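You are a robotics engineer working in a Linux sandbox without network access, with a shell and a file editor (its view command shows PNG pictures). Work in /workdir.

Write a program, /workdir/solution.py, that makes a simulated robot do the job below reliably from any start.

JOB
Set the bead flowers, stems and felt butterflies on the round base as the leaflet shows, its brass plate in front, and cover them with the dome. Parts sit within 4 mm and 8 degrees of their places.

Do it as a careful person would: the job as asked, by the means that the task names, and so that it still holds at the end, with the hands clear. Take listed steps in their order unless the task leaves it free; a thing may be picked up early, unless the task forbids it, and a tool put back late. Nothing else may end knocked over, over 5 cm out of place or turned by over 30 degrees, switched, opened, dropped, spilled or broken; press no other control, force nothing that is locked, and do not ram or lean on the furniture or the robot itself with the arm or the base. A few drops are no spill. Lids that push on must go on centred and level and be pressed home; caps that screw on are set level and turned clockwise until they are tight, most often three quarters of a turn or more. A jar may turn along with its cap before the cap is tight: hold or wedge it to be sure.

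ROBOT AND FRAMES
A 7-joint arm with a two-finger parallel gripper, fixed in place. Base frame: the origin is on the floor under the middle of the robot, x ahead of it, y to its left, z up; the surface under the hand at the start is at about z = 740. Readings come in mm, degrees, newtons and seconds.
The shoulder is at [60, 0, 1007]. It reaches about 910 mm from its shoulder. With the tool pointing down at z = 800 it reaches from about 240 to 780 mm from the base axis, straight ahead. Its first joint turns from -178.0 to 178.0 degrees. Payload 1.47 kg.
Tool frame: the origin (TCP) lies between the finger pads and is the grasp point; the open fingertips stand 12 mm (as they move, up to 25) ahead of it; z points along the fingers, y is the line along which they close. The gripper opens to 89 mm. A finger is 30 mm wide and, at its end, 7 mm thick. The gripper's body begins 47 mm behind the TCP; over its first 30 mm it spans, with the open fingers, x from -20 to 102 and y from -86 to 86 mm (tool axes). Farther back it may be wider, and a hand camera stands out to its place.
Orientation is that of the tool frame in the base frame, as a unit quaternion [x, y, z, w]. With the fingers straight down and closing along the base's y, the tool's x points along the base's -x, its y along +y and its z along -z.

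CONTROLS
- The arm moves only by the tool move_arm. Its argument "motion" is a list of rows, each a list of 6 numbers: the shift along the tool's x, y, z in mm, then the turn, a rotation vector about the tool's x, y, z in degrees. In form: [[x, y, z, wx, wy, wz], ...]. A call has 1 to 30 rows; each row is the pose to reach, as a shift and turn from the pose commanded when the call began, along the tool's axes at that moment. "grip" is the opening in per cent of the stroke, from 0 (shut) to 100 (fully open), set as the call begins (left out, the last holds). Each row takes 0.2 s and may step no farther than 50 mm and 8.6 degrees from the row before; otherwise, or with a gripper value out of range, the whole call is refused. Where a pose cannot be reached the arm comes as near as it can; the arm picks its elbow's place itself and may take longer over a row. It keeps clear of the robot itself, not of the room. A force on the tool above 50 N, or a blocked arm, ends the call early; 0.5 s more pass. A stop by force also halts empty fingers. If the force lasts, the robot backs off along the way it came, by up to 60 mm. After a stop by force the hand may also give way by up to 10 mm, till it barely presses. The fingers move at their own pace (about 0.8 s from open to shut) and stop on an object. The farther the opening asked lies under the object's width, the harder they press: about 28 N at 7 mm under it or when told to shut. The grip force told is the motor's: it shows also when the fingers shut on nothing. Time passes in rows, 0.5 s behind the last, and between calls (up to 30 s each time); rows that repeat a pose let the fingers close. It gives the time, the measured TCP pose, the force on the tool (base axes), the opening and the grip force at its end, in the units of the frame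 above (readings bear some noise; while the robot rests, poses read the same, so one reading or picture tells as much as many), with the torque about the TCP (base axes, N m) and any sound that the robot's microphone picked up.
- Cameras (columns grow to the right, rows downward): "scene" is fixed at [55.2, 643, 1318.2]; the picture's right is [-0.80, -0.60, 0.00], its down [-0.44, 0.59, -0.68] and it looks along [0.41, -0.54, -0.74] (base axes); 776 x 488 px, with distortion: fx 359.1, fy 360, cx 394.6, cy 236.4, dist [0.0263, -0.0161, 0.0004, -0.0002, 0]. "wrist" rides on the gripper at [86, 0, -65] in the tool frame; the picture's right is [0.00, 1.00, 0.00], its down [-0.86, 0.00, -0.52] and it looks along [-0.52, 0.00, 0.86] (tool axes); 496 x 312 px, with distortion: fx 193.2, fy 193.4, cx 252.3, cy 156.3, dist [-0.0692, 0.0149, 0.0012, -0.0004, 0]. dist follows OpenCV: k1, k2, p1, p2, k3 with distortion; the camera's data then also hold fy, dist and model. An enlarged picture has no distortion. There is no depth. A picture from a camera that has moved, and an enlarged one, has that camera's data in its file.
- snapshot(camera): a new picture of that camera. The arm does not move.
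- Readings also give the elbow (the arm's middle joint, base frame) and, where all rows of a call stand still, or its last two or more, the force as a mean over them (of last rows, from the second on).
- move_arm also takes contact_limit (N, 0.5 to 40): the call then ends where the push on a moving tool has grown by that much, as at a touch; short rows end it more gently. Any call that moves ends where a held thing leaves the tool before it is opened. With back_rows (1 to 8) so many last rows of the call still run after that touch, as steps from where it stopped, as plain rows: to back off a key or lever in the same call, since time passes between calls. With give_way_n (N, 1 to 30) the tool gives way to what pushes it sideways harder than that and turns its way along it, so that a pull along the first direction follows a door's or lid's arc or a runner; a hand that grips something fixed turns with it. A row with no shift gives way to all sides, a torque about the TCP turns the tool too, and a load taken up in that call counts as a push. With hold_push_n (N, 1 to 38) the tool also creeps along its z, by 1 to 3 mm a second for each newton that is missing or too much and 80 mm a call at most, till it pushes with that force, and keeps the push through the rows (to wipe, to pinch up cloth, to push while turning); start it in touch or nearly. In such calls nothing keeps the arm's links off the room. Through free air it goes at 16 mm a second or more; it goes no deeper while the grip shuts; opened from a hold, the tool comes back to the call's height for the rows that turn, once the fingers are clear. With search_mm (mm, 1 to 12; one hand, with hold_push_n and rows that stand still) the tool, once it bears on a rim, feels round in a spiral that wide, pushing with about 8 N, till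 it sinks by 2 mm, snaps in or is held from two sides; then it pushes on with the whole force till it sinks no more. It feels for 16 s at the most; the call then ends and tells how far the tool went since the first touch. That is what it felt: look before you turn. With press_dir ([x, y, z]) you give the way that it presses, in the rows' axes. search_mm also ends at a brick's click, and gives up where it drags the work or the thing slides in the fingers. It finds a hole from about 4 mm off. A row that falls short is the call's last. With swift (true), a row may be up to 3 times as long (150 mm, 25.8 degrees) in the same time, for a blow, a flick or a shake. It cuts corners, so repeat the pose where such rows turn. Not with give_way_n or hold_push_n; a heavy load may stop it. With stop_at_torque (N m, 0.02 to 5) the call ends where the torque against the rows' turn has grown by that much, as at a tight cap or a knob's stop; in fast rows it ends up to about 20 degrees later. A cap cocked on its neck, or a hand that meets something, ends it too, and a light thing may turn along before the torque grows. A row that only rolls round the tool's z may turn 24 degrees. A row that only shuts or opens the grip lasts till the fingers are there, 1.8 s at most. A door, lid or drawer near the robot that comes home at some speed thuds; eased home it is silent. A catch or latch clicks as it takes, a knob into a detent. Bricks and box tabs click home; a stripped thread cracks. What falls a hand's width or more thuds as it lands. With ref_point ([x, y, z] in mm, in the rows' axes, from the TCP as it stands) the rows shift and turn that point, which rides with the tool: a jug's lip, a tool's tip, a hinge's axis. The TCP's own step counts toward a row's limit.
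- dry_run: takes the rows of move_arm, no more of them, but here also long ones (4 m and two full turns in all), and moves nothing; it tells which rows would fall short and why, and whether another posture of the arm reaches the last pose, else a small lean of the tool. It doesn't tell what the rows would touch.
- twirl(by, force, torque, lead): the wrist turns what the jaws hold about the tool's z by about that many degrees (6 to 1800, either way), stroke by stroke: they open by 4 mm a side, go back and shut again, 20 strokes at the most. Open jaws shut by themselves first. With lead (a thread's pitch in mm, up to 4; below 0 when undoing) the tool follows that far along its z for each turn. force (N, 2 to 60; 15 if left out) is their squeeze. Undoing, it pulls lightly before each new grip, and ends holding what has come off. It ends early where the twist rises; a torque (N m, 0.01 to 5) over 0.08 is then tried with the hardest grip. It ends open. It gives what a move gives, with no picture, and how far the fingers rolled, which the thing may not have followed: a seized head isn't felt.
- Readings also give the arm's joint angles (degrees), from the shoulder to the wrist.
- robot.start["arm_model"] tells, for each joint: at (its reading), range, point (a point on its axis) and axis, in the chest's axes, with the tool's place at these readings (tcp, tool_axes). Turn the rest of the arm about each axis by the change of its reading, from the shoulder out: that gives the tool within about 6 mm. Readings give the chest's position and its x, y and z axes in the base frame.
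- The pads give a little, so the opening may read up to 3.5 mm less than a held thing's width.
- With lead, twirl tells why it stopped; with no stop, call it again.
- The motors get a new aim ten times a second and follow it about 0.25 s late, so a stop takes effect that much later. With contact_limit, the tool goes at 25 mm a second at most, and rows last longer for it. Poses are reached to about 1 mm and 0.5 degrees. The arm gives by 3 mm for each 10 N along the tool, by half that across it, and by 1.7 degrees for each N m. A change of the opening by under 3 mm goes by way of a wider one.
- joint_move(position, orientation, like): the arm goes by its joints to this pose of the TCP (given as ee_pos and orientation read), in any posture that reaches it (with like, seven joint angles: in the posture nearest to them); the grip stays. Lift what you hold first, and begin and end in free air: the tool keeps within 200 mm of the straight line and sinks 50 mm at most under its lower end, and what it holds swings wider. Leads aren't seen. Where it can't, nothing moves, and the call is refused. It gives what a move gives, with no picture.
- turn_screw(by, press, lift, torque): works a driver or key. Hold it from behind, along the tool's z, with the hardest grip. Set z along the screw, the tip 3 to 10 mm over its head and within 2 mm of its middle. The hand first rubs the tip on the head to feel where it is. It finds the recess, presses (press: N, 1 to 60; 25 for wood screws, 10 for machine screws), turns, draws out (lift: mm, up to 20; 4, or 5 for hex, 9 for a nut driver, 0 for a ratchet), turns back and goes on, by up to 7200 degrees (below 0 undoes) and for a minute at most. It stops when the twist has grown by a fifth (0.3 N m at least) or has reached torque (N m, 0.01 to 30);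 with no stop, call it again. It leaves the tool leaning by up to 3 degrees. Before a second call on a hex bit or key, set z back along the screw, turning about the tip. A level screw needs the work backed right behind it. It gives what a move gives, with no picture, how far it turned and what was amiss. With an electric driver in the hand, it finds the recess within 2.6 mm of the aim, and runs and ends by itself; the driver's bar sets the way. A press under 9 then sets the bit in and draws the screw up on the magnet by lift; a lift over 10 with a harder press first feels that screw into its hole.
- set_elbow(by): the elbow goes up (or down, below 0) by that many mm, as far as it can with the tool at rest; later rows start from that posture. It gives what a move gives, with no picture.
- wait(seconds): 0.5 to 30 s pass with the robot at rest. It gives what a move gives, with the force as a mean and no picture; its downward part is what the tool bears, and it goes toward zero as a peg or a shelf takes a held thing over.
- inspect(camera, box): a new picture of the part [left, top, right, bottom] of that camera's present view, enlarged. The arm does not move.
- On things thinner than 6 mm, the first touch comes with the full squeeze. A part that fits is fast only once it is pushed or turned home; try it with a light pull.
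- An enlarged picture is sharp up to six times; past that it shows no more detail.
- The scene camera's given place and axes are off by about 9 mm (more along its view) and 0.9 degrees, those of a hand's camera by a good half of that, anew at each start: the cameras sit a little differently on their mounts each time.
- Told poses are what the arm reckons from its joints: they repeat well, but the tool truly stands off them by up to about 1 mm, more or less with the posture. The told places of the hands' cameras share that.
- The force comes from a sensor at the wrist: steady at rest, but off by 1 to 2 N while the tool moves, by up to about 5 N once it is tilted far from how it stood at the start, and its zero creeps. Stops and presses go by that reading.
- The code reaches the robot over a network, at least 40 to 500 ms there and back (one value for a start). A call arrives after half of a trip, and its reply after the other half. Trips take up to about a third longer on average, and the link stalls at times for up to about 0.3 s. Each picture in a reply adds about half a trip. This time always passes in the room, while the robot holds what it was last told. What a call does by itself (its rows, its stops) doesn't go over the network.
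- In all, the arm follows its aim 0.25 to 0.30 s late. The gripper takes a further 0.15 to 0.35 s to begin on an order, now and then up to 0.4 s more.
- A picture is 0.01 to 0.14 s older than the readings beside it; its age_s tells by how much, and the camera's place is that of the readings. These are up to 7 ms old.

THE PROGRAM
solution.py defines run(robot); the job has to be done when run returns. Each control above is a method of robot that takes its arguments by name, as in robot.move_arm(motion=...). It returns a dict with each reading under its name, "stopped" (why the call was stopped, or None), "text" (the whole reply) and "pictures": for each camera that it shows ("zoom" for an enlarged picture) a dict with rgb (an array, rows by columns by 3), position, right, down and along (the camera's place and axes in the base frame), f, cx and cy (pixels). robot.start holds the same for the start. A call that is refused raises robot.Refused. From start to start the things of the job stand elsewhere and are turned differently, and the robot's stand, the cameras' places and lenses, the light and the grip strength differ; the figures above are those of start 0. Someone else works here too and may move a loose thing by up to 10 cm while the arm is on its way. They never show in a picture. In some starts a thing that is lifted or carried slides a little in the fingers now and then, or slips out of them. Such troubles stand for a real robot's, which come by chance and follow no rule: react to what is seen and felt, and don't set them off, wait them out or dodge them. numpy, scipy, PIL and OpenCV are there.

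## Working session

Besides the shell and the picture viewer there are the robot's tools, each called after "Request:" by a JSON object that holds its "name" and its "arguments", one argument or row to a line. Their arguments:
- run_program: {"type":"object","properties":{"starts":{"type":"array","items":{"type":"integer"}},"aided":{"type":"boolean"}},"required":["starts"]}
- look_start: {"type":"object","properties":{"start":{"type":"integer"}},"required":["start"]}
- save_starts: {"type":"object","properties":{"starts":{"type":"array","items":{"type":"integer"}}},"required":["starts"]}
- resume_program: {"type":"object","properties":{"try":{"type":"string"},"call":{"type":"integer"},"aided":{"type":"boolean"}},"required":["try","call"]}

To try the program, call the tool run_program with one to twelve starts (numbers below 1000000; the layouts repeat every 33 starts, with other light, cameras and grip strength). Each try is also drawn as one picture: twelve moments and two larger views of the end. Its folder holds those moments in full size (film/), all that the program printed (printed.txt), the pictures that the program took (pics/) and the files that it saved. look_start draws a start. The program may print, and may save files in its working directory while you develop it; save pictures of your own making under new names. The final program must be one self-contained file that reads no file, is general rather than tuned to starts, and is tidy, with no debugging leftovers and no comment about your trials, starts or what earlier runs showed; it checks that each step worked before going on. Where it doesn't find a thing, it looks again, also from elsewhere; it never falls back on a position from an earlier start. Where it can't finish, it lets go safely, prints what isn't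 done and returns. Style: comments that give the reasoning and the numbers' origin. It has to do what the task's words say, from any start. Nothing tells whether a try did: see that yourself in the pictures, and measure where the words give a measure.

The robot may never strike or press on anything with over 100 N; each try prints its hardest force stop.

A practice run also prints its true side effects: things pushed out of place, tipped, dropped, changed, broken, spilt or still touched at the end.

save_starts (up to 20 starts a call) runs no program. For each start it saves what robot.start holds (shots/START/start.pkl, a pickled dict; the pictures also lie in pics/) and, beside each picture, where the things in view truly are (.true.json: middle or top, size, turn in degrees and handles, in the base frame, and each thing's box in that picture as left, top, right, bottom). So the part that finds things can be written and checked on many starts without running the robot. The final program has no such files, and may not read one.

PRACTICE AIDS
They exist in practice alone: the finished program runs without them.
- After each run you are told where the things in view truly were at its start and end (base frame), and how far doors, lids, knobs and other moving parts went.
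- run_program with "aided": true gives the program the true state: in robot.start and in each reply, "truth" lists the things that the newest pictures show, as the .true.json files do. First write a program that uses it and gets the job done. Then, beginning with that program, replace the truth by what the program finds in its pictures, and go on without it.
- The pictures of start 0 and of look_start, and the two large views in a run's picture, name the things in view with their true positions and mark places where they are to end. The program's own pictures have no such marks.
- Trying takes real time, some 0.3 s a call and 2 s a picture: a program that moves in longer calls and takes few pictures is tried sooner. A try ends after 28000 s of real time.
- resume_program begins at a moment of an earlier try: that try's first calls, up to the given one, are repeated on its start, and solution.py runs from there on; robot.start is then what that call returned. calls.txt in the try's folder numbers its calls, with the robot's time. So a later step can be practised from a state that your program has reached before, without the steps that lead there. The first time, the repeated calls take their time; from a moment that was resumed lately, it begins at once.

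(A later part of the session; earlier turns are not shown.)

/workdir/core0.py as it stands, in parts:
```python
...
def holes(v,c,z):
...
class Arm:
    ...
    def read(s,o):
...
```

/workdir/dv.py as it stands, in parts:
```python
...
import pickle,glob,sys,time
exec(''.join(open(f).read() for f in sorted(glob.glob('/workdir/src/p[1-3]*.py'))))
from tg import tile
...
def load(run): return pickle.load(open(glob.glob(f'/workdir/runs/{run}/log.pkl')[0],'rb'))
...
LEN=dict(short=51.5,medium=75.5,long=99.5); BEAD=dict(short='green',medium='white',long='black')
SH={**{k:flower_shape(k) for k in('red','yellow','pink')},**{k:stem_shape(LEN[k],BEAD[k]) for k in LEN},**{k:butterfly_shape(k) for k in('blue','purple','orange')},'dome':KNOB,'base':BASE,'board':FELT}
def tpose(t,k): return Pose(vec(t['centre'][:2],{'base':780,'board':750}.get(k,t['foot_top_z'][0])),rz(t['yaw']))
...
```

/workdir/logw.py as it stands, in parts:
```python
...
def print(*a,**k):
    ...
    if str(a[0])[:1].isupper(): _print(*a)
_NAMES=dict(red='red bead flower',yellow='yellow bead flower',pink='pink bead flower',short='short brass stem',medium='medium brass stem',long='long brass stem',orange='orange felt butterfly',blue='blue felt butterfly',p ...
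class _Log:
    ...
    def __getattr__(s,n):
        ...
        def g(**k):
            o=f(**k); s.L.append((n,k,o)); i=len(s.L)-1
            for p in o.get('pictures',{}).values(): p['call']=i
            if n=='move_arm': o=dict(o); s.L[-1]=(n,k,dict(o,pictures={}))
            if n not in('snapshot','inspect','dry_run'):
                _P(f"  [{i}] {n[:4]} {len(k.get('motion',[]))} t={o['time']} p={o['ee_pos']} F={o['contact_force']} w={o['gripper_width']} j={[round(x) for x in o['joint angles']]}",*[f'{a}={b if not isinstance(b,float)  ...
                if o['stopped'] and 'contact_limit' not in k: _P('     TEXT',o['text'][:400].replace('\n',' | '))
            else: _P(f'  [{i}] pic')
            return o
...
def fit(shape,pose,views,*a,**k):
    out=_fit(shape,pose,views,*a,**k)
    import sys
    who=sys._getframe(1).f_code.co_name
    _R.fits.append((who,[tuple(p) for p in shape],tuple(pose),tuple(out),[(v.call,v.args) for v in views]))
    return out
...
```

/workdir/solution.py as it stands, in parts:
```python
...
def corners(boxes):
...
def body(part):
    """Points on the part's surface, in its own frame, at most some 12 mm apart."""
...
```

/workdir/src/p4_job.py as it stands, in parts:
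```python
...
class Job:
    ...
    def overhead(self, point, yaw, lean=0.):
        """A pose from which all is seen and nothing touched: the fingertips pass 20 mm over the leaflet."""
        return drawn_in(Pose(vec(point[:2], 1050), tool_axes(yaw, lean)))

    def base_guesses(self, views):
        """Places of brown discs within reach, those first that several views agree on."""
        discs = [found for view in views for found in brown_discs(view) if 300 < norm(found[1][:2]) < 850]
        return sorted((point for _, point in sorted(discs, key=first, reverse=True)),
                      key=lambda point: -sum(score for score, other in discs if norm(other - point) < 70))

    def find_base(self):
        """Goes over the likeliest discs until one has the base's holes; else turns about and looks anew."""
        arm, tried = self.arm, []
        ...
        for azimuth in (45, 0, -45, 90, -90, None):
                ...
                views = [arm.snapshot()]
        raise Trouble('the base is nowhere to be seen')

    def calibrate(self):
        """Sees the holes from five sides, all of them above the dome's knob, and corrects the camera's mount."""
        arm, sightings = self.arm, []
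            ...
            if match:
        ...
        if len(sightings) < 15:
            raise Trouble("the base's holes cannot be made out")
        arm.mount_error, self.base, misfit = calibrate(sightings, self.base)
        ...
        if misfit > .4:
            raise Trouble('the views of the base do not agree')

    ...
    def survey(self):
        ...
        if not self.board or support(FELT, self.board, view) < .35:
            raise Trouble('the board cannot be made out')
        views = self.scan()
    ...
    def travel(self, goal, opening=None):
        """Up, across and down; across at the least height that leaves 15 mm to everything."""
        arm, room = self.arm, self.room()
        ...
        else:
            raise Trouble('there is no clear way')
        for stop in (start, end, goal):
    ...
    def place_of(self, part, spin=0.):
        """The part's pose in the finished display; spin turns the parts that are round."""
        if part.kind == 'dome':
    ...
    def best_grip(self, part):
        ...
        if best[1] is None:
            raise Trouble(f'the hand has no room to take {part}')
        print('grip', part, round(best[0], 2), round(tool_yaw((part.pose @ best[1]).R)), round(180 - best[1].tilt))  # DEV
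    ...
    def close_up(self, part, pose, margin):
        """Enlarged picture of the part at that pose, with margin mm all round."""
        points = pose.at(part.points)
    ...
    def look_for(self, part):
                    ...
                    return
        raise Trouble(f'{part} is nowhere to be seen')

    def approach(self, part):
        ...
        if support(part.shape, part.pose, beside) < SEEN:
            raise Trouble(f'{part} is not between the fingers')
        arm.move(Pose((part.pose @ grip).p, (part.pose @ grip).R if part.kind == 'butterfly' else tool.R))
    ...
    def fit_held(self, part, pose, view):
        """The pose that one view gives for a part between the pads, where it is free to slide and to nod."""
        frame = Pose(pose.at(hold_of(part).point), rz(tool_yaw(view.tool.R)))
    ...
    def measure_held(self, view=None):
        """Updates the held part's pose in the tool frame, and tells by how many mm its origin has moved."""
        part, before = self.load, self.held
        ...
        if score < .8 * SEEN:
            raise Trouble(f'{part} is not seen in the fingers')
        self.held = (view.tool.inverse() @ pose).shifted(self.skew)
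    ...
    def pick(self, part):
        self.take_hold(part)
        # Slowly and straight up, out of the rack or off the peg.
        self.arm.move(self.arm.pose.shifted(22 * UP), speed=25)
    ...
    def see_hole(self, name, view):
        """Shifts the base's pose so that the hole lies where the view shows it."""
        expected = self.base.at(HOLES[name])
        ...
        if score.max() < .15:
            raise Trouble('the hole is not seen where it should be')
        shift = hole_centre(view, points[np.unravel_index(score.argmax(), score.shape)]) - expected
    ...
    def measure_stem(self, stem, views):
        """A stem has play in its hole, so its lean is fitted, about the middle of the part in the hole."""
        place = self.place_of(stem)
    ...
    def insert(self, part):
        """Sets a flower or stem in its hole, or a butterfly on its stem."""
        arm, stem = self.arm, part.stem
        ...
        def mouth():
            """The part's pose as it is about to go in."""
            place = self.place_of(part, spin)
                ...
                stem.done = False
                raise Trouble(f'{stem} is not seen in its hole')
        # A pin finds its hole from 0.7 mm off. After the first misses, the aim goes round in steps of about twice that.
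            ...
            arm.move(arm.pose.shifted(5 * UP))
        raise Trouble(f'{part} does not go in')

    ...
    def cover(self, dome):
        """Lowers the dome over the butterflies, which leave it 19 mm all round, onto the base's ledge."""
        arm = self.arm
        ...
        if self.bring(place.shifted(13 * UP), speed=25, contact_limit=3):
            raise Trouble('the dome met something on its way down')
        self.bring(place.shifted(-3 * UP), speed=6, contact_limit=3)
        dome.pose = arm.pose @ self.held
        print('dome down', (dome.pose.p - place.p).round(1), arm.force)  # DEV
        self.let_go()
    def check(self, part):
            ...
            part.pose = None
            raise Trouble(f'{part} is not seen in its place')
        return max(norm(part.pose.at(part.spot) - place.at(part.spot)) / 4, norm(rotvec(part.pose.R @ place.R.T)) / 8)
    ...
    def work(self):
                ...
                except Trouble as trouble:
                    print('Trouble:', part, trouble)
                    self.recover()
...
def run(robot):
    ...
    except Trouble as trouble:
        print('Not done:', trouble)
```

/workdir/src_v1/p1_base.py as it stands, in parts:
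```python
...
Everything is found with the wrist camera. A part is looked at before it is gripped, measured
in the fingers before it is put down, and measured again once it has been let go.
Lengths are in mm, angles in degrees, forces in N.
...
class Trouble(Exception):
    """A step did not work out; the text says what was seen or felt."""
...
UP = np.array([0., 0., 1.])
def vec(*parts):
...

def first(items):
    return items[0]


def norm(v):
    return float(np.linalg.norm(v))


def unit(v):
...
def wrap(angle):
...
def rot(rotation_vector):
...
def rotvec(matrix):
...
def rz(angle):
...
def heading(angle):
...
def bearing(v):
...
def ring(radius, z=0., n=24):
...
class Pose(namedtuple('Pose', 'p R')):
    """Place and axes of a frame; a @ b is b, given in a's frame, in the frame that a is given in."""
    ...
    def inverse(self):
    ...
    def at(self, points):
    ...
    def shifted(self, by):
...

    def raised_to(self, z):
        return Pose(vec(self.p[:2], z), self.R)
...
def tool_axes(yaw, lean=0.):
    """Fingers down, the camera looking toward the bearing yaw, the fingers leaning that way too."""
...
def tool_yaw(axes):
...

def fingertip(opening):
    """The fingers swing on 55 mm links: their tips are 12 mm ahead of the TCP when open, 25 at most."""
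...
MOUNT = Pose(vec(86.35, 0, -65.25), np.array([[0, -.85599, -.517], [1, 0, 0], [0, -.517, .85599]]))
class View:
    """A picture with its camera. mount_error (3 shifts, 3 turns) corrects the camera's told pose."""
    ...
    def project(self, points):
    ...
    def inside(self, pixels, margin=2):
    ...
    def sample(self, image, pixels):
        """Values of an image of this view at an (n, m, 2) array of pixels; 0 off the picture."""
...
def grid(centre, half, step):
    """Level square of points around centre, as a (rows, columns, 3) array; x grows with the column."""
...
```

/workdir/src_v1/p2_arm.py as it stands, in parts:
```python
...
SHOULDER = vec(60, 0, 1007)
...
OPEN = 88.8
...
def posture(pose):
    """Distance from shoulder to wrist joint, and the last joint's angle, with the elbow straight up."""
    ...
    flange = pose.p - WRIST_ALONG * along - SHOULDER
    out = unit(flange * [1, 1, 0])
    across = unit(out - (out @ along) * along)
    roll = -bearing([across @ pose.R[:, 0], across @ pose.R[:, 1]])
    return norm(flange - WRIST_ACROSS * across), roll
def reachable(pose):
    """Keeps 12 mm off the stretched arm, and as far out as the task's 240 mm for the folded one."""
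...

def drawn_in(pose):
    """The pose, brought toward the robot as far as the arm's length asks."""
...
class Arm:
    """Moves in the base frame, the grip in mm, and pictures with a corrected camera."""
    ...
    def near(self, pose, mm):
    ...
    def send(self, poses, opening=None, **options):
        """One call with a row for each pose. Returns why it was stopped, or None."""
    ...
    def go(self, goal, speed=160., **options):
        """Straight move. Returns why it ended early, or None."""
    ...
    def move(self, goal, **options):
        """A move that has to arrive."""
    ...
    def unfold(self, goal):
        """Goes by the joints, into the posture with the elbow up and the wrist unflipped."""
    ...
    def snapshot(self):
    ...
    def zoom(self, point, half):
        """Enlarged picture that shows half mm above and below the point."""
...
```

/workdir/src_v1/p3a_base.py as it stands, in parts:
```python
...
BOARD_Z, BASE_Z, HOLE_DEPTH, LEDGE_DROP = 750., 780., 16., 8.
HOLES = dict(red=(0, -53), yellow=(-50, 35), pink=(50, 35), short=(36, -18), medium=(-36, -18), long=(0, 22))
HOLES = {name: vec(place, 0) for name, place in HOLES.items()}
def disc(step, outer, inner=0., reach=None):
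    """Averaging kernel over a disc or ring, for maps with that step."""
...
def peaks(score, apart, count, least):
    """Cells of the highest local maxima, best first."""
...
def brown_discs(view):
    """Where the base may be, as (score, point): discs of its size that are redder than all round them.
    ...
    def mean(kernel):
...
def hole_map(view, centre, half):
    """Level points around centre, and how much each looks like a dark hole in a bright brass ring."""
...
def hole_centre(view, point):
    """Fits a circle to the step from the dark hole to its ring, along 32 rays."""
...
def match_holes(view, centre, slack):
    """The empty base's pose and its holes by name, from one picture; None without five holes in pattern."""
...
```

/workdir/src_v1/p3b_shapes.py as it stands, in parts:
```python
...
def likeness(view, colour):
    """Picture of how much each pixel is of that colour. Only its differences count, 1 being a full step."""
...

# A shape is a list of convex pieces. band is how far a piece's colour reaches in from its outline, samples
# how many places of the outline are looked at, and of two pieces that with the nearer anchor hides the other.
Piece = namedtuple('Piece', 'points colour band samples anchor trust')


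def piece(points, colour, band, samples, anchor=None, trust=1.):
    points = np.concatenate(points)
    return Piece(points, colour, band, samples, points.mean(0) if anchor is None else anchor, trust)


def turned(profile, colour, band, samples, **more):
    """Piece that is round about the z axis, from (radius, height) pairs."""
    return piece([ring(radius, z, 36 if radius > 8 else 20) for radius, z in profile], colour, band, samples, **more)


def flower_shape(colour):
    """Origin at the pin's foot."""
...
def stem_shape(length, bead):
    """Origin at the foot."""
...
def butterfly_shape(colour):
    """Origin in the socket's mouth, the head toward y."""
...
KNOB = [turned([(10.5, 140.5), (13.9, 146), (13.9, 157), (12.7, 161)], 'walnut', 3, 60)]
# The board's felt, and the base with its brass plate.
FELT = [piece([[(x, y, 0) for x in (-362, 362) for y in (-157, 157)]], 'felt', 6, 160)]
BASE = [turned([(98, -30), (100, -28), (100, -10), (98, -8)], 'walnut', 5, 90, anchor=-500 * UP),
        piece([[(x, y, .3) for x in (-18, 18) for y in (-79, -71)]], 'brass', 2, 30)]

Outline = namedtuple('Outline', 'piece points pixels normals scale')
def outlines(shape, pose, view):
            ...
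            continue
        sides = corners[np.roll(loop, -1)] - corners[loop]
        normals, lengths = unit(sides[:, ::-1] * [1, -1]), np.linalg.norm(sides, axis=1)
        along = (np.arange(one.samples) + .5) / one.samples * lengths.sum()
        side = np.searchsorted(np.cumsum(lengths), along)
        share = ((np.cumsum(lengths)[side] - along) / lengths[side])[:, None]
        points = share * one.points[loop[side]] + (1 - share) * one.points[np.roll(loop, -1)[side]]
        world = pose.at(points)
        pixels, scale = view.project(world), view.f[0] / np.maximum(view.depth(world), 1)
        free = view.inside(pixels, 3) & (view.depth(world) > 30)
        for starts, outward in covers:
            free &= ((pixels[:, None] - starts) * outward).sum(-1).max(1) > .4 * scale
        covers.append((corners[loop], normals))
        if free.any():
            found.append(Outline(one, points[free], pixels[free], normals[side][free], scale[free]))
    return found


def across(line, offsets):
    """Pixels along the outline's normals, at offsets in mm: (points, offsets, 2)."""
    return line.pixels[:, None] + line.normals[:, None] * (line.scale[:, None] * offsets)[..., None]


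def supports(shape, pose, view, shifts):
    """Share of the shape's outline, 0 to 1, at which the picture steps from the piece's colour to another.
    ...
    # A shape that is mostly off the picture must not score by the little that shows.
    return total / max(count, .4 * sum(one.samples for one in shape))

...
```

View /workdir/m.png

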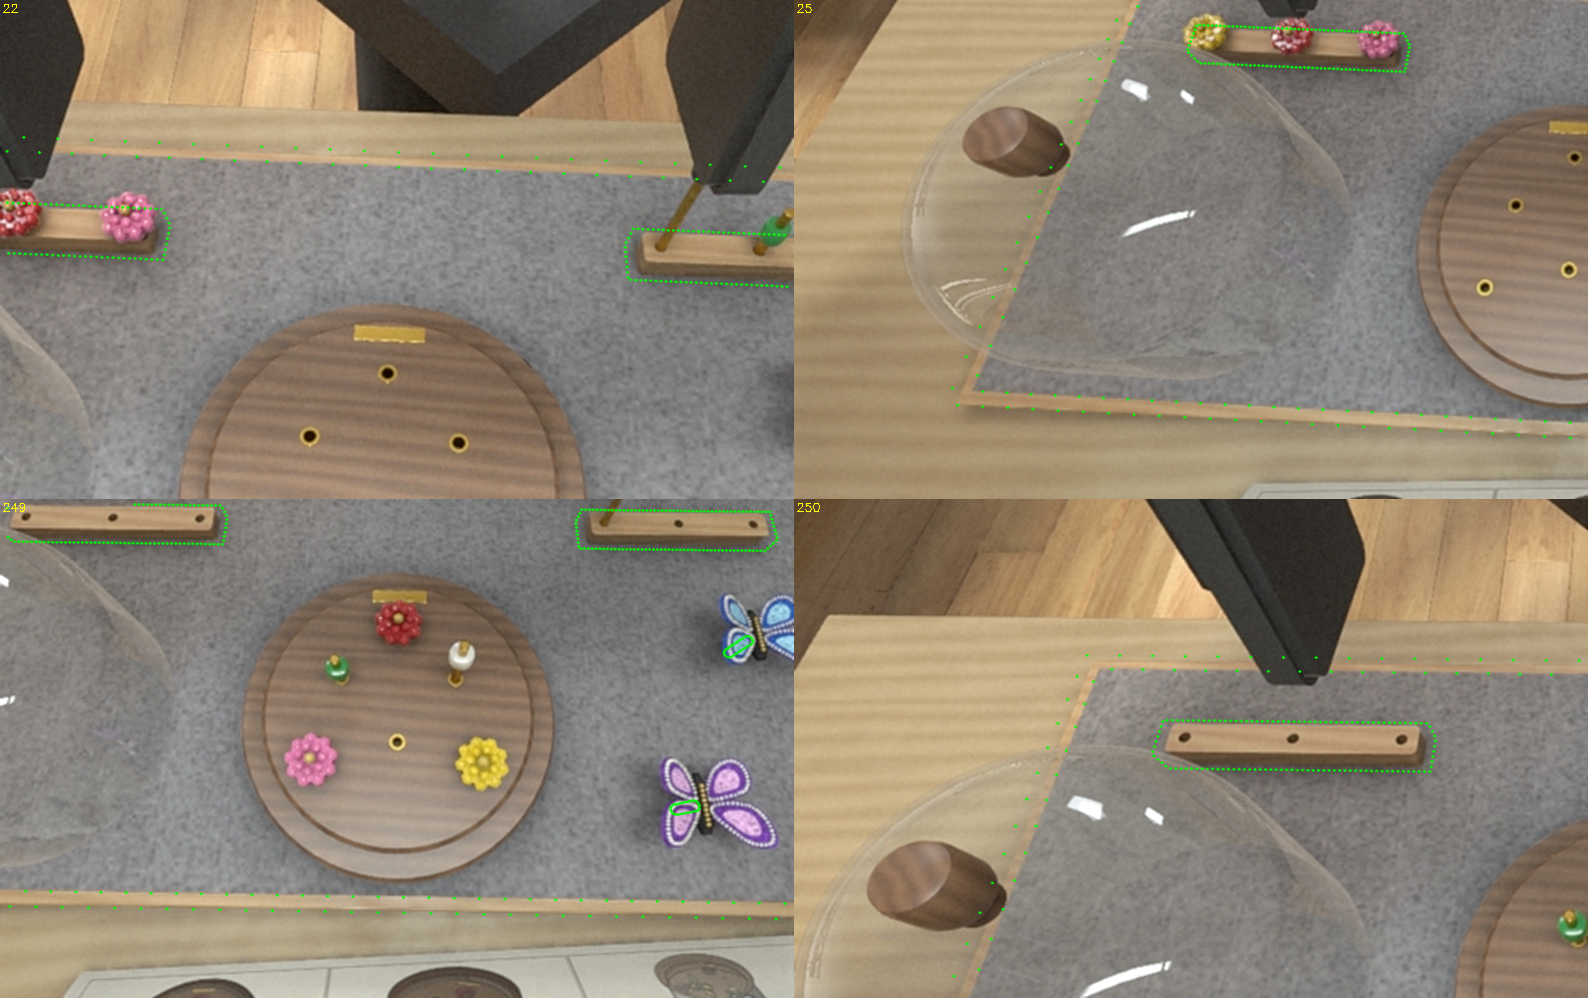

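```bash
cd /workdir && python - <<'E'
s=open('src/p3b_shapes.py').read()
s=s.replace('''# A shape is a list of convex pieces. band is how far a piece's colour reaches in from its outline, samples
# how many places of the outline are looked at, and of two pieces that with the nearer anchor hides the other.
Piece = namedtuple('Piece', 'points colour band samples anchor trust')


def piece(points, colour, band, samples, anchor=None, trust=1.):
    points = np.concatenate(points)
    return Piece(points, colour, band, samples, points.mean(0) if anchor is None else anchor, trust)
''','''# A shape is a list of convex pieces. band is how far a piece's colour reaches in from its outline, samples
# how many places of the outline are looked at, and of two pieces that with the nearer anchor hides the other.
# trust weighs its edges in a fit (at 0 it only hides others), and what lies under the height sunk is not seen.
Piece = namedtuple('Piece', 'points colour band samples anchor trust sunk')


def piece(points, colour, band, samples, anchor=None, trust=1.):
    points = np.concatenate(points)
    return Piece(points, colour, band, samples, points.mean(0) if anchor is None else anchor, trust, -np.inf)


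def placed(shape, pose, trust):
    return [one._replace(points=pose.at(one.points), anchor=pose.at(one.anchor), trust=trust) for one in shape]
''')
s=s.replace('''BASE = [turned([(98, -30), (100, -28), (100, -10), (98, -8)], 'walnut', 5, 90, anchor=-500 * UP),
        piece([[(x, y, .3) for x in (-18, 18) for y in (-79, -71)]], 'brass', 2, 30)]
''','''RIM = [turned([(98, -30), (100, -28), (100, -10), (98, -8)], 'walnut', 5, 90, anchor=-500 * UP, trust=.03)]
PLATE = [piece([[(x, y, .3) for x in (-18, 18) for y in (-79, -71)]], 'brass', 2, 30, trust=.1)]
HOLE = [turned([(3.1, 0)], 'black', 1.5, 16)]
''')
s=s.replace("# The board's felt, and the base with its brass plate.","# The board's felt, and the base's rim, brass plate and holes. The first two are less exact marks than the holes.")
a=s.index("        sides = corners[np.roll(loop, -1)]"); b=s.index("def across(line")
s=s[:a]+'''        sides = corners[np.roll(loop, -1)] - corners[loop]
        normals = unit(sides[:, ::-1] * [1, -1])
        if one.trust:
            # Half the samples go by length and half by corner, so that the ends of a thin rod count too.
            lengths = np.linalg.norm(sides, axis=1)
            lengths = lengths / lengths.sum() + 1 / len(loop)
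            along = (np.arange(one.samples) + .5) / one.samples * lengths.sum()
            side = np.searchsorted(np.cumsum(lengths), along)
            share = ((np.cumsum(lengths)[side] - along) / lengths[side])[:, None]
            points = share * one.points[loop[side]] + (1 - share) * one.points[np.roll(loop, -1)[side]]
            world = pose.at(points)
            pixels, scale = view.project(world), view.f[0] / np.maximum(view.depth(world), 1)
            free = view.inside(pixels, 3) & (view.depth(world) > 30) & (points[:, 2] > one.sunk)
            for starts, outward in covers:
                free &= ((pixels[:, None] - starts) * outward).sum(-1).max(1) > .4 * scale
            if free.any():
                found.append(Outline(one, points[free], pixels[free], normals[side][free], scale[free]))
        covers.append((corners[loop], normals))
    return found


'''+s[b:]
s=s.replace("    return total / max(count, .4 * sum(one.samples for one in shape))","    return total / max(count, .3 * sum(one.samples for one in shape if one.trust))")
s+='''

def best_shift(shape, pose, view, half):
    """(support, pose) after the best level shift by up to half mm."""
    moves, middle = grid(0, half, half / 6).reshape(-1, 3), pose.at(shape[0].points.mean(0))
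    scores = supports(shape, pose, view, view.project(middle + moves) - view.project(middle))
    return scores.max(), pose.shifted(moves[scores.argmax()])


def triangulate(points, poses, views):
    """The one pose that shows the points in each view where that view's own pose shows them."""
    def moved(x):
        return Pose(poses[0].p + x[:3], rot(x[3:]) @ poses[0].R)

    def misfit(x):
        # The weak pull toward the first pose settles a round part's turn about its own axis.
        return np.concatenate([x / 30] + [(view.project(moved(x).at(points)) - view.project(pose.at(points))).ravel()
                                          for pose, view in zip(poses, views)])

    return moved(least_squares(misfit, np.zeros(6)).x)
'''
open('src/p3b_shapes.py','w').write(s)

s=open('src/p1_base.py').read()
s=s.replace('''    def raised_to(self, z):''','''    def turned(self, turn, point):
        """After the turn (a matrix) about a point."""
        return Pose(point + turn @ (self.p - point), turn @ self.R)

    def raised_to(self, z):''')
s=s.replace('''def fingertip(opening):''','''def tool_lean(axes):
    return bearing([-axes[2, 2], axes[:, 2] @ heading(tool_yaw(axes))])


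def fingertip(opening):''')
s=s.replace('''def first(items):
    return items[0]
''','''def first(items):
    return items[0]


def ranked(pairs):
    """(score, thing) pairs, the highest score first."""
    return sorted(pairs, key=first, reverse=True)
''')
open('src/p1_base.py','w').write(s)

s=open('src/p2_arm.py').read()
s=s.replace('''    out = unit(flange * [1, 1, 0])
    across = unit(out - (out @ along) * along)
''','''    # Over the table the forearm points outward and some 25 degrees down.
    forearm = unit(flange * [1, 1, 0]) - .45 * UP
    across = unit(forearm - (forearm @ along) * along)
''')
open('src/p2_arm.py','w').write(s)
E
cat > src/p3c_search.py <<'E'


# ---------------------------------------------------------------------------------- the things of the job

STEM_LENGTHS = dict(short=51.5, medium=75.5, long=99.5)
SOCKET_DEPTH = 11.
UPRIGHT = np.eye(3)

# The ways in which a fallen part can rest, as turns from upright: the faces of its hull that hold its middle.
FALLEN = dict(flower=[(56, 0, 0), (180, 0, 0)], stem=[(87, 0, 0)], dome=[],
              butterfly=[(59, 0, 0), (-61, 0, 0), (0, 52, 0), (0, -52, 0), (180, 0, 0)])


class Part:
    """A thing to be set. Its colour is centred on the point spot and covers about radius mm round it."""

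    def __init__(self, name, kind, shape, colour, spot, radius, stem=None):
        self.name, self.kind, self.shape, self.colour, self.stem = name, kind, shape, colour, stem
        self.spot, self.radius = spot * UP, radius
        self.points = np.concatenate([one.points for one in shape])
        self.has_pin = kind in ('flower', 'stem')
        self.pose = None  # where it was last seen
        self.failed = []  # the tool's poses at grips that came to nothing
        self.tries, self.done = 0, False
        # Points on its surface, at most some 12 mm apart, and boxes round it: both for keeping clear.
        if kind == 'dome':
            glass = [(91, z) for z in range(0, 101, 12)] + [(86, 112), (76, 122), (64, 129), (50, 133), (35, 135)]
            self.body = np.concatenate([self.points[::3]] + [ring(r, z, 48) for r, z in glass])
        else:
            self.body = np.concatenate([self.points[::2]] + [ring(2.9, z, 4) for z in np.arange(0, spot, 6)])
        clouds = [self.body] if kind == 'dome' else [one.points for one in shape]
        self.boxes = np.array([(cloud.min(0), cloud.max(0)) for cloud in clouds])

    def __str__(self):
        return 'the dome' if self.kind == 'dome' else f'the {self.name} {self.kind}'

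    def shape_at(self, pose):
        """A pin that stands may have its foot hidden in a hole."""
        if self.has_pin and pose.tilt < 25:
            return [one._replace(sunk=HOLE_DEPTH + .5) for one in self.shape]
        return self.shape

    def support(self, pose, view):
        return support(self.shape_at(pose), pose, view)

    def fit(self, pose, views, shift, tilt, reach=4.):
        """Fits about the spot. Of the turns, that about the own axis is only told for a butterfly."""
        spin = tilt * (self.kind == 'butterfly')
        tilt = 0 if self.kind == 'dome' else tilt
        frame = Pose(pose.at(self.spot), pose.R)
        return fit(self.shape_at(pose), pose, views, (shift, shift, shift, tilt, tilt, spin), reach, frame)

    def align(self, pose, view, half, yaws):
        """(support, pose) after the best of these turns about the vertical and level shifts by up to half mm."""
        if self.kind != 'butterfly' and not 15 < pose.tilt < 165:
            yaws = [0]
        spot, shape = pose.at(self.spot), self.shape_at(pose)
        return max((best_shift(shape, pose.turned(rz(yaw), spot), view, half) for yaw in yaws), key=first)

    def settle(self, pose, view):
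        """(support, pose) after a fit to one view, which keeps the spot's height since it cannot tell distance."""
        tilt = 3 * (self.kind != 'dome')
        pose = fit(self.shape_at(pose), pose, [view], (4, 4, 0, tilt, tilt, 8), 4, Pose(pose.at(self.spot), UPRIGHT))
        return self.support(pose, view), pose


def leaflet_parts():
    """The parts in the order of the leaflet's steps 2 to 7."""
    flowers = [Part(name, 'flower', flower_shape(name), name, 25, 14) for name in ('red', 'yellow', 'pink')]
    stems = [Part(name, 'stem', stem_shape(length, bead), bead, length - 17, 6)
             for (name, length), bead in zip(STEM_LENGTHS.items(), ('green', 'white', 'black'))]
    butterflies = [Part(name, 'butterfly', butterfly_shape(name), name, 26, 24, stem)
                   for name, stem in zip(('orange', 'blue', 'purple'), stems)]
    return flowers + stems + butterflies + [Part('dome', 'dome', KNOB, 'walnut', 152, 13)]


def find_board(view, base):
    """Pose of the felt, with y pointing away from the robot: the best of all rectangles near the base."""
    step, best = 5, (0, None)
    points = grid(vec(base.p[:2], BOARD_Z), 650, step)
    pixels = view.project(points)
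    felt = (view.sample(likeness(view, 'felt'), pixels) - .5) * view.inside(pixels)
    around, out = grid(0, 420, step), bearing(base.p - SHOULDER)
    for yaw in np.arange(out - 180, out, 3):
        beyond = (np.abs(around @ rz(yaw))[..., :2] - FELT[0].points.max(0)[:2]).max(-1)
        border = -np.sign(beyond) * (np.abs(beyond) < 25)
        score = cv2.filter2D(felt.astype(np.float32), -1, border / np.abs(border).sum())
        cell = np.unravel_index(score.argmax(), score.shape)
        if score[cell] > best[0]:
            best = score[cell], Pose(points[cell], rz(yaw))
    return best[1] and fit(FELT, best[1], [view], (20, 20, 0, 0, 0, 4), reach=16)


def blobs(view, part, centre, half, room):
    """Points at centre's height, behind which the picture shows a patch of the part's colour and size."""
    step, radius = 2, part.radius
    points = grid(centre, half, step)
    pixels = view.project(points)
    seen = view.inside(pixels) & (view.depth(points) > 40) & room.on_table(points)
    like = cv2.filter2D(view.sample(likeness(view, part.colour), pixels), -1, disc(step, radius))
    # A patch stands out from both sides in every direction, which a mere edge does not.
    beside = [np.roll(like, cells, (0, 1)) for cells in np.rint(ring((2 * radius + 3) / step, n=8)[:, :2]).astype(int)]
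    score = (like - np.sort(beside, axis=0)[4:7].mean(0)) * seen
    # Black and white patches are many, so more of them are followed up.
    return [points[cell] for cell in peaks(score, radius // step + 3, 12 if part.kind == 'stem' else 4, .06)]


def resting(part, axes, eye, point, room):
    """The pose with these axes in which the part rests on something, its spot on the line from eye through point."""
    lift = axes @ part.spot
    for floor in (room.base.p[2], room.felt):
        if axes[2, 2] < .99:
            height = floor - (part.points @ axes[2]).min()
        elif floor > room.felt:
            height = floor - HOLE_DEPTH * part.has_pin - LEDGE_DROP * (part.kind == 'dome')
        else:
            height = floor + PEG_HEIGHT * (part.kind == 'butterfly')
        spot = eye + (point - eye) * (height + lift[2] - eye[2]) / (point[2] - eye[2])
        if norm((spot - room.base.p)[:2]) < 90:
            break
    return Pose(spot - lift, axes)


def search(part, views, centre, half, room):
    """Poses, standing or fallen, in which the views seem to show the part: (support, pose), best first."""
    stances = [UPRIGHT] + [rot(turn) for turn in FALLEN[part.kind]]
    yaws, guesses = range(0, 360, 6 if part.kind == 'stem' else 12), []
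    for view in views:
        for blob in blobs(view, part, vec(centre[:2], room.felt + .7 * part.spot[2]), half, room):
            guesses += [(*part.align(resting(part, axes, view.eye.p, blob, room), view, .6 * part.radius, yaws), view)
                        for axes in stances]
    return ranked(part.settle(pose, view) for _, pose, view in ranked(guesses)[:10])
E
cat > src/p3d_room.py <<'E'


# ---------------------------------------------------------------------------------- clearance

def hand_boxes(opening):
    """The hand's half at y > 0 as boxes (low corner, high corner) in the tool frame.

    The task gives the fingers and the first 30 mm of the body; the rest is read off the scene's pictures.
    """
    tip, side = fingertip(opening), opening / 2
    return np.array([[(-15, side, tip - 20), (15, side + 8, tip)],
                     [(-15, side, tip - 42), (15, side + 17, tip - 20)],
                     [(-19, side - 6, -47), (19, side + 35, tip - 42)],
                     [(-21, 0, -80), (21, side + 42, -46)],
                     [(21, 0, -85), (105, 20, -44)],
                     [(-45, 0, -100), (60, 58, -80)],
                     [(-80, 0, -290), (60, 58, -100)]])


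def gap(boxes, points):
    """Least distance from the points to the boxes; below 0 inside."""
    beyond = np.maximum(boxes[:, :1] - points, points - boxes[:, 1:])
    return float((np.linalg.norm(np.maximum(beyond, 0), axis=2) + np.minimum(beyond.max(2), 0)).min(initial=99))


def hand_gap(tool, opening, points):
    points = tool.inverse().at(points[np.linalg.norm(points - tool.p, axis=1) < 320])
    points[:, 1] = np.abs(points[:, 1])
    return gap(hand_boxes(opening), points)


# Shares of a box at which its face toward the fingertips is tested against the floor.
FACE = np.array(list(product(np.linspace(0, 1, 5), (0, 1), [1])))

# In the board's frame, measured in pictures. The leaflet stands 178 mm behind the middle and leans back by
# 30 degrees, up to 255 mm over the felt. The pegs hold a butterfly's mouth 14 mm over the felt.
LEAFLET = np.array([(x, 172 + .55 * z, z) for x in range(-420, 421, 20) for z in range(0, 261, 20)], float)
PEGS = np.array([(x, y, z) for x, y in ((-175, 105), (-230, 0), (-290, 105)) for z in (5, 12, 19, 25)], float)
PEG_HEIGHT, RACK_HEIGHT, BOARD_THICKNESS = 14., 16., 10.


class Room:
    """Tells how far the hand, and what it holds, stays from the other things as they were last seen."""

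    def __init__(self, board, base, others):
        self.from_board, self.base, self.felt = board.inverse(), base, base.p[2] - (BASE_Z - BOARD_Z)
        self.points = np.concatenate([board.at(LEAFLET), board.at(PEGS)]
                                     + [part.pose.at(part.body) for part in others if part.pose])

    def on_table(self, points):
        """Tells the points over the board or the table round it, short of the leaflet."""
        x, y, _ = np.moveaxis(self.from_board.at(points), -1, 0)
        return (np.abs(x) < 520) & (-290 < y) & (y < 190)

    def floor(self, points):
        """Height of what lies under the points: the base's platform or ledge, a rack, the table or the felt."""
        radius = np.linalg.norm((points - self.base.p)[:, :2], axis=1)
        x, y, _ = self.from_board.at(points).T
        places = [radius < 87, radius < 102, (np.abs(y + 95) < 13) & (np.abs(np.abs(x) - 215) < 78),
                  (np.abs(x) > 372) | (np.abs(y) > 167)]
        heights = [self.base.p[2], self.base.p[2] - LEDGE_DROP, self.felt + RACK_HEIGHT, self.felt - BOARD_THICKNESS]
        return np.select(places, heights, self.felt)

    def headroom(self, points):
        return float((points[:, 2] - self.floor(points)).min())

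    def hand_headroom(self, tool, opening):
        boxes = hand_boxes(opening)
        half = (boxes[:, :1] + FACE * (boxes[:, 1:] - boxes[:, :1])).reshape(-1, 3)
        return self.headroom(tool.at(np.r_[half, half * [1, -1, 1]]))

    def hand_gap(self, tool, opening):
        return hand_gap(tool, opening, self.points)

    def part_gap(self, part, pose):
        return gap(part.boxes, pose.inverse().at(self.points[np.linalg.norm(self.points - pose.p, axis=1) < 230]))

    def hides(self, eye, point):
        """Whether something stands in the line of sight, other than right by the point."""
        sight = unit(eye - point)
        along = (self.points - point) @ sight
        aside = np.linalg.norm(np.cross(self.points - point, sight), axis=1)
        return bool(((along > 10) & (along < norm(eye - point)) & (aside < 12)).any())

    def price(self, tool, opening, rise, shut=None, short=0.):
        """Price of working at a pose that the hand comes down to from rise mm above; infinite if it cannot.

        The fingers shut there to the width shut, and the hand may stay short mm above the pose.
        """
        if not (reachable(tool) and reachable(tool.shifted(rise * UP))):
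            return np.inf
        lacking = max(.8 - self.hand_headroom(tool, shut or opening), 0)
        if lacking > short:
            return np.inf
        least = min(self.hand_gap(tool.shifted(up * UP), opening) for up in (lacking, 20, 45, 80))
        if least < 1:
            return np.inf
        # Room to spare counts up to 15 mm. The last joint is kept off its ends, and the hand is kept
        # from pointing along the forearm, where the wrist has to swing round.
        return (12 / min(least, 15) + lacking / 5 + max(abs(posture(tool)[1]) - 150, 0) / 30
                + 15 * max(tool.R[:, 2] @ heading(outward(tool.p)) - .45, 0))
E
rm src/p4_job.py
cat > src/p4a_grips.py <<'E'


# ---------------------------------------------------------------------------------- grips

# Where the pads touch a part (its own frame), how wide it is there, how far the fingertips reach past that
# point, where on the pad's width it lies, the lean that suits best, and the turns about the part's axis in
# which it can be held so (None: any). The fingers come in 16 mm wider than the part.
Hold = namedtuple('Hold', 'point width depth offset lean spins')
MARGIN = 16.


def holds_of(part):
    """The first is the one by which the part is set; the others only serve to stand a fallen butterfly up."""
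    if part.kind == 'butterfly':
        # By the fore wings' tips, near the pads' front edge so that they pass the long stem; the lean lets the
        # camera see the socket from behind. Then by the hind wings' tips, along either wing, and by the socket.
        return [Hold(vec(0, 19.5, 32), 61.5, 7.5, -7, 22, (90, 270)), Hold(vec(0, -13, 30.5), 50.5, 5, 0, 0, (90, 270)),
                *(Hold(vec(x, .4, 29), 46.8, 9, 0, 0, (0, 180)) for x in (22.5, -22.5)),
                Hold(5.5 * UP, 13.6, 4, 0, 0, (0, 90, 180, 270))]
    return [{'flower': Hold(22.5 * UP, 30.8, 4.7, 0, 0, None), 'stem': Hold(part.spot, 13.4, 5, 0, 0, None),
             'dome': Hold(151 * UP, 28, 8, 0, 0, None)}[part.kind]]


# A grip: its price so far, the hold, the tool's pose in the part's frame, and the tool's lean against the part.
Grip = namedtuple('Grip', 'price hold tool lean')
# Leaning back, the hand has room down to -60 degrees; leaning forward, its camera soon meets the floor.
LEANS = np.arange(-60, 37, 6)


def grips_of(part, pose):
    """The grips with a level closing line for a part at that pose, the most ordinary first."""
    found, standing = [], pose.tilt < 15
    for hold in holds_of(part):
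        level = bearing(pose.R[2]) if 15 < pose.tilt < 165 else -pose.yaw
        for spin in hold.spins or level + np.arange(0, 360, 15):
            axes = pose.R @ tool_axes(spin)
            if abs(axes[2, 1]) > .3:
                continue
            # Near the pad's corner a part can be reached at a slant, though it lies on the floor.
            pads = [(hold.offset, hold.depth), (6, hold.depth), (-6, hold.depth), (10.5, 3), (-10.5, 3)]
            for lean, (offset, depth) in product(hold.lean % 6 * standing + LEANS, pads[:1 if standing else 5]):
                own = wrap(lean - tool_lean(axes))
                turn = tool_axes(spin, own)
                tool = Pose(hold.point - turn @ vec(offset, 0, fingertip(hold.width) - depth), turn)
                price = abs(lean - hold.lean * standing) / 30 + abs(offset - hold.offset) / 8 + 5 * abs(axes[2, 1])
                found.append(Grip(price + 3 * (standing and hold.spins is not None and spin != 90), hold, tool, own))
    return sorted(found, key=first)


def laid(part, tool, held):
    """(degrees amiss, axes): how the held part comes nearest to its best stance by a change of the hand's lean.

    A butterfly and the dome stand; a pin would topple, so it is laid on its side.
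    """
    wanted, options = FALLEN[part.kind][0][0] * part.has_pin if FALLEN[part.kind] else 0, []
    for lean in np.arange(-60, 31, 2):
        pose = Pose(tool.p, tool_axes(tool_yaw(tool.R), lean)) @ held
        options.append((abs(pose.tilt - wanted), pose))
    amiss, pose = min(options, key=first)
    return amiss, rz(pose.yaw) if pose.tilt < 20 and not part.has_pin else pose.R
E
cat > src/p4b_job.py <<'E'


# ---------------------------------------------------------------------------------- the job

SEEN = .3  # support from which a thing counts as seen; other things of its colour reach about that
TRIES = 7  # for each part


class Job:
    def __init__(self, robot):
        self.robot, self.arm = robot, Arm(robot)
        self.parts = leaflet_parts()
        self.base = self.board = None
        self.load = self.hold = self.held = None  # the part in the fingers, by which hold, and its pose in the tool frame
        self.skew = np.zeros(3)  # what has to be added to that pose as a single picture gives it

    # ------------------------------------------------------------------------------ finding the base and the board

    def overhead(self, point, yaw, lean=0.):
        """A pose from which all is seen and nothing touched: the fingertips pass 20 mm over the leaflet."""
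        return drawn_in(Pose(vec(point[:2], 1050), tool_axes(yaw, lean)))

    def base_guesses(self, views):
        """Places of brown discs within reach, those first that several views agree on."""
        discs = [found for view in views for found in brown_discs(view) if 300 < norm(found[1][:2]) < 850]
        return sorted((point for _, point in ranked(discs)),
                      key=lambda point: -sum(score for score, other in discs if norm(other - point) < 70))

    def find_base(self):
        """Goes over the likeliest discs until one has the base's holes; else turns about and looks anew."""
        arm, tried = self.arm, []
        views = [View(picture) for picture in self.robot.start['pictures'].values()]
        arm.move(arm.pose.raised_to(max(arm.pose.p[2], 1050)), opening=OPEN)
        for azimuth in (45, 0, -45, 90, -90, None):
            for guess in [point for point in self.base_guesses(views) if all(norm(point - p) > 70 for p in tried)][:2]:
                tried.append(guess)
                arm.unfold(self.overhead(guess - 30 * heading(outward(guess)), outward(guess) - 45, -10))
                for _, point in brown_discs(arm.snapshot())[:2]:
                    match = match_holes(arm.zoom(point, 100), point, 25)
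                    if match:
                        self.base = match[0]
                        return
            if azimuth is not None:
                arm.unfold(self.overhead(SHOULDER + 450 * heading(azimuth), azimuth - 45))
                views = [arm.snapshot()]
        raise Trouble('the base is nowhere to be seen')

    def calibrate(self):
        """Sees the holes from five sides, all of them above the dome's knob, and corrects the camera's mount."""
        arm, sightings = self.arm, []
        for roll, lean, height, back in ((-145, 20, 150, 100), (-75, -20, 160, -20), (140, -10, 170, 0),
                                         (70, 15, 160, 60), (0, 0, 160, -40)):
            yaw = outward(self.base.p) - 180 - roll
            arm.move(drawn_in(Pose(self.base.p + height * UP - back * heading(yaw), tool_axes(yaw, lean))))
            view = arm.zoom(self.base.p, 85)
            match = match_holes(view, self.base.p, 25)
            if match:
                self.base = match[0]
                sightings += [(view, name, view.project(point)) for name, point in match[1].items()]
        if len(sightings) < 15:
            raise Trouble("the base's holes cannot be made out")
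        mount_error, base, misfit = calibrate(sightings, self.base)
        print('cal', mount_error.round(2), base.p.round(2), round(base.yaw, 2), round(misfit, 3))  # DEV
        if misfit > .3:
            raise Trouble('the views of the base do not agree')
        arm.mount_error, self.base = mount_error, base

    def balance_white(self):
        """The felt round the base is grey; the less red part of what lies there leaves out wood and parts."""
        view = self.arm.snapshot()
        colours = view.sample(view.smooth, view.project(self.base.at(ring(125, -30, 120)))[None])[0] + 1
        redness = colours[:, 0] / colours[:, 2]
        grey = np.median(colours[(redness <= np.percentile(redness, 70)) & (colours.min(1) > 15)], axis=0)
        self.arm.gains = self.arm.gains * grey.mean() / grey

    def find_board(self):
        out = outward(self.base.p)
        self.arm.move(self.overhead(self.base.p + 20 * heading(out), out + 180, -8), opening=2)
        self.balance_white()
        view = self.arm.snapshot()
        board = find_board(view, self.base)
        if not board or support(FELT, board, view) < .35:
            raise Trouble('the board cannot be made out')
        self.board = board

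    def base_marks(self):
        """The base's exact marks, which are the free holes and the flowers that are set, and what hides them."""
        marks, to_base = [], self.base.inverse()
        for part in self.parts[:-1]:
            if part.done and part.kind == 'flower':
                marks += placed(part.shape[:1], to_base @ self.place_of(part), 1)
            elif part.done or part is self.load:
                marks += placed(part.shape, to_base @ (self.place_of(part) if part.done else self.arm.pose @ self.held), 0)
            if part.has_pin and not part.done:
                marks += placed(HOLE, Pose(HOLES[part.name], UPRIGHT), 1)
        return marks

    def move_base(self, pose):
        """Takes the base's new pose; what is set on it has gone along."""
        for part in self.parts:
            if part.done:
                part.pose = pose @ self.base.inverse() @ part.pose
        self.base = pose

    def track_base(self, slack=2.):
        """Looks from where the hand is whether the base stands within some slack mm of where it did, and follows it."""
        view, marks = self.arm.zoom(self.base.p, 95), self.base_marks()
        pose = fit(RIM + PLATE + marks, self.base, [view], (slack, slack, 0, 0, 0, slack), 2 * slack)
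        print('base', round(support(marks, pose, view), 2), (pose.p - self.base.p).round(1), round(pose.yaw - self.base.yaw, 1))  # DEV
        if support(marks, pose, view) < SEEN:
            return False
        self.move_base(pose)
        return True

    def refind_base(self):
        """Finds a base that has been moved from above: its rim gives the middle, its marks the turn."""
        for roll in (0, 60, -60):
            self.travel(self.overhead(self.base.p, outward(self.base.p) + 180 + roll, -15))
            for _, point in brown_discs(self.arm.snapshot())[:2]:
                view, marks = self.arm.zoom(point, 125), PLATE + self.base_marks()
                rim = fit([RIM[0]._replace(trust=1)], Pose(vec(point[:2], self.base.p[2]), UPRIGHT), [view],
                          (15, 15, 0, 0, 0, 0), 16)
                score, pose = max((best_shift(marks, Pose(rim.p, rz(yaw)), view, 6) for yaw in range(0, 360, 2)), key=first)
                print('refind', round(score, 2), pose.p.round(1), round(pose.yaw))  # DEV
                if score > SEEN:
                    self.move_base(pose)
                    if self.track_base():
                        return
        raise Trouble('the base is not seen')

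    # ------------------------------------------------------------------------------ moving about

    def room(self, without=None):
        return Room(self.board, self.base, [part for part in self.parts if part not in (without, self.load)])

    def clearance(self, room, tool, opening):
        gaps = [room.hand_gap(tool, opening), room.hand_headroom(tool, opening)]
        if self.load:
            pose = tool @ self.held
            gaps += [room.part_gap(self.load, pose), room.headroom(pose.at(self.load.body))]
        return min(gaps)

    def travel(self, goal, opening=None):
        """Up, across and down; across at the least height that leaves 15 mm to everything."""
        arm, room = self.arm, self.room()
        widths = (opening or arm.opening, arm.opening)

        def least(poses):
            return min(self.clearance(room, pose, width) for pose in poses for width in widths)

        def clear(start, end, wanted):
            return all(least([pose]) > wanted for rows in arm.way(start, end, 100, 50) for pose in rows)

        if norm(goal.p - arm.pose.p) < 120 and clear(arm.pose, goal, np.clip(least([arm.pose, goal]) - 1, 2, 15)):
            return arm.move(goal, opening=opening)
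        for height in np.arange(max(arm.pose.p[2], goal.p[2]), 1150, 12):
            start, end = drawn_in(arm.pose.raised_to(height)), drawn_in(goal.raised_to(height))
            if clear(start, end, 15):
                break
        else:
            raise Trouble('there is no clear way')
        for stop in (start, end, goal):
            if not arm.near(stop, 1):
                arm.move(stop, opening=opening if stop is end else None)
        if opening and abs(opening - arm.opening) > 3:
            arm.grip(opening)

    def rolling(self, tool):
        """A small price on turning the wrist from where it is."""
        return abs(posture(tool)[1] - self.arm.roll) / 400

    # ------------------------------------------------------------------------------ finding the parts

    def close_up(self, part, pose, margin):
        """Enlarged picture of the part at that pose, with margin mm all round."""
        points = pose.at(part.points)
        sight = unit(points.mean(0) - (self.arm.pose @ MOUNT).p)
        middle = (points.min(0) + points.max(0)) / 2
        return self.arm.zoom(middle, np.linalg.norm(np.cross(points - middle, sight), axis=1).max() + margin)

    def taken(self, part, pose):
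        """Whether another part is known to be there, of which this is only a likeness."""
        middle = pose.at(np.outer([.6, 1], part.spot))
        return any(other.pose and gap(other.boxes, other.pose.inverse().at(middle)) < 1
                   for other in self.parts if other not in (part, self.load) and other.kind != 'dome')

    def scans(self):
        """Yields sets of enlarged pictures of the board and the table round it, each set from another place above."""
        for x, turn in ((0, 0), (-220, 25), (220, -25), (0, 70), (0, -70)):
            # Shut fingers hide the least.
            self.travel(self.overhead(self.board.at([x, 55, 0]), self.board.yaw + 270 + turn), 2)
            columns = (-250, 0, 250) if x == 0 else (.3 * x, 1.5 * x)
            yield [self.arm.zoom(self.board.at([u, v, z]), 130) for u in columns for v, z in ((-80, 30), (80, 60))]

    def survey(self):
        """Learns where all parts stand, so that the hand can keep clear of them."""
        for views in self.scans():
            room = self.room()
            found = [(score, pose, part) for part in self.parts if not part.pose
                     for score, pose in search(part, views, self.board.p, 520, room)]
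            # The surest first: a weaker find in the same place is a likeness in colour only.
            for score, pose, part in ranked(found):
                if score > 1.3 * SEEN and not part.pose and not self.taken(part, pose):
                    part.pose = pose
                    print('survey', part, round(score, 2), pose.p.round(1), round(pose.tilt))  # DEV
            if all(part.pose for part in self.parts):
                return

    def vantages(self, part, opening):
        """Two poses some 70 degrees apart round the part, from which the camera sees it below the fingertips."""
        room, others, spot, options = self.room(), self.room(part), part.pose.at(part.spot), []
        for yaw, lean in product(range(0, 360, 15), (0, 20)):
            axes = tool_axes(yaw, lean)
            for rise in (55, 85, 120, 170, 230):
                tool = Pose(spot - axes @ vec(50 - .45 * rise, 0, rise), axes)
                if reachable(tool) and self.clearance(room, tool, opening) > 18:
                    price = others.price(tool, opening, 0) + rise / 60 + lean / 40 + self.rolling(tool)
                    options.append((price + 4 * others.hides((tool @ MOUNT).p, spot), yaw, tool))
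                    break
        if not options:
            raise Trouble(f'{part} is out of reach')
        _, yaw, one = min(options, key=first)
        _, _, other = min(options, key=lambda option: option[0] + abs(abs(wrap(option[1] - yaw)) - 70) / 25)
        return one, other

    def examine(self, part):
        """Measures the part from two sides. Returns the two views, or None if it is not about where it was."""
        opening, pose, views, poses = holds_of(part)[0].width + MARGIN, part.pose, [], []
        for vantage in self.vantages(part, opening):
            self.travel(vantage, opening)
            view = self.close_up(part, pose, 22)
            score, seen = part.settle(part.align(pose, view, 15, range(-18, 19, 6))[1], view)
            if score < 2 * SEEN and not views:
                found = search(part, [view], pose.at(part.spot), 90, self.room())
                score, seen = ranked([(score + .1, seen)] + [one for one in found if not self.taken(part, one[1])])[0]
                if norm(seen.p - pose.p) > 25 and score > SEEN:
                    print('elsewhere', part, round(score, 2), seen.p.round(1), round(seen.tilt))  # DEV
                    part.pose = seen
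                    return None
            if part.support(seen, view) < .8 * SEEN:
                print('unseen', part, round(score, 2))  # DEV
                part.pose = None
                return None
            pose = seen
            views.append(view)
            poses.append(seen)
        marks = part.points[::25] if part.kind == 'butterfly' else np.outer([.3, 1], part.spot)
        pose = triangulate(marks, poses, views)
        pose = part.fit(Pose(pose.at(part.spot) - part.spot, UPRIGHT) if part.kind == 'dome' else pose, views, 3, 4)
        scores = [part.support(pose, view) for view in views]
        print('examine', part, np.round(scores, 2), pose.p.round(1), round(pose.tilt, 1), round(pose.yaw, 1))  # DEV
        part.pose = pose if np.mean(scores) > 1.2 * SEEN and min(scores) > .8 * SEEN else None
        return views if part.pose else None

    def locate(self, part):
        """Examines the part where it was last seen, and else wherever the scans seem to show it."""
        def candidates():
            yield part.pose
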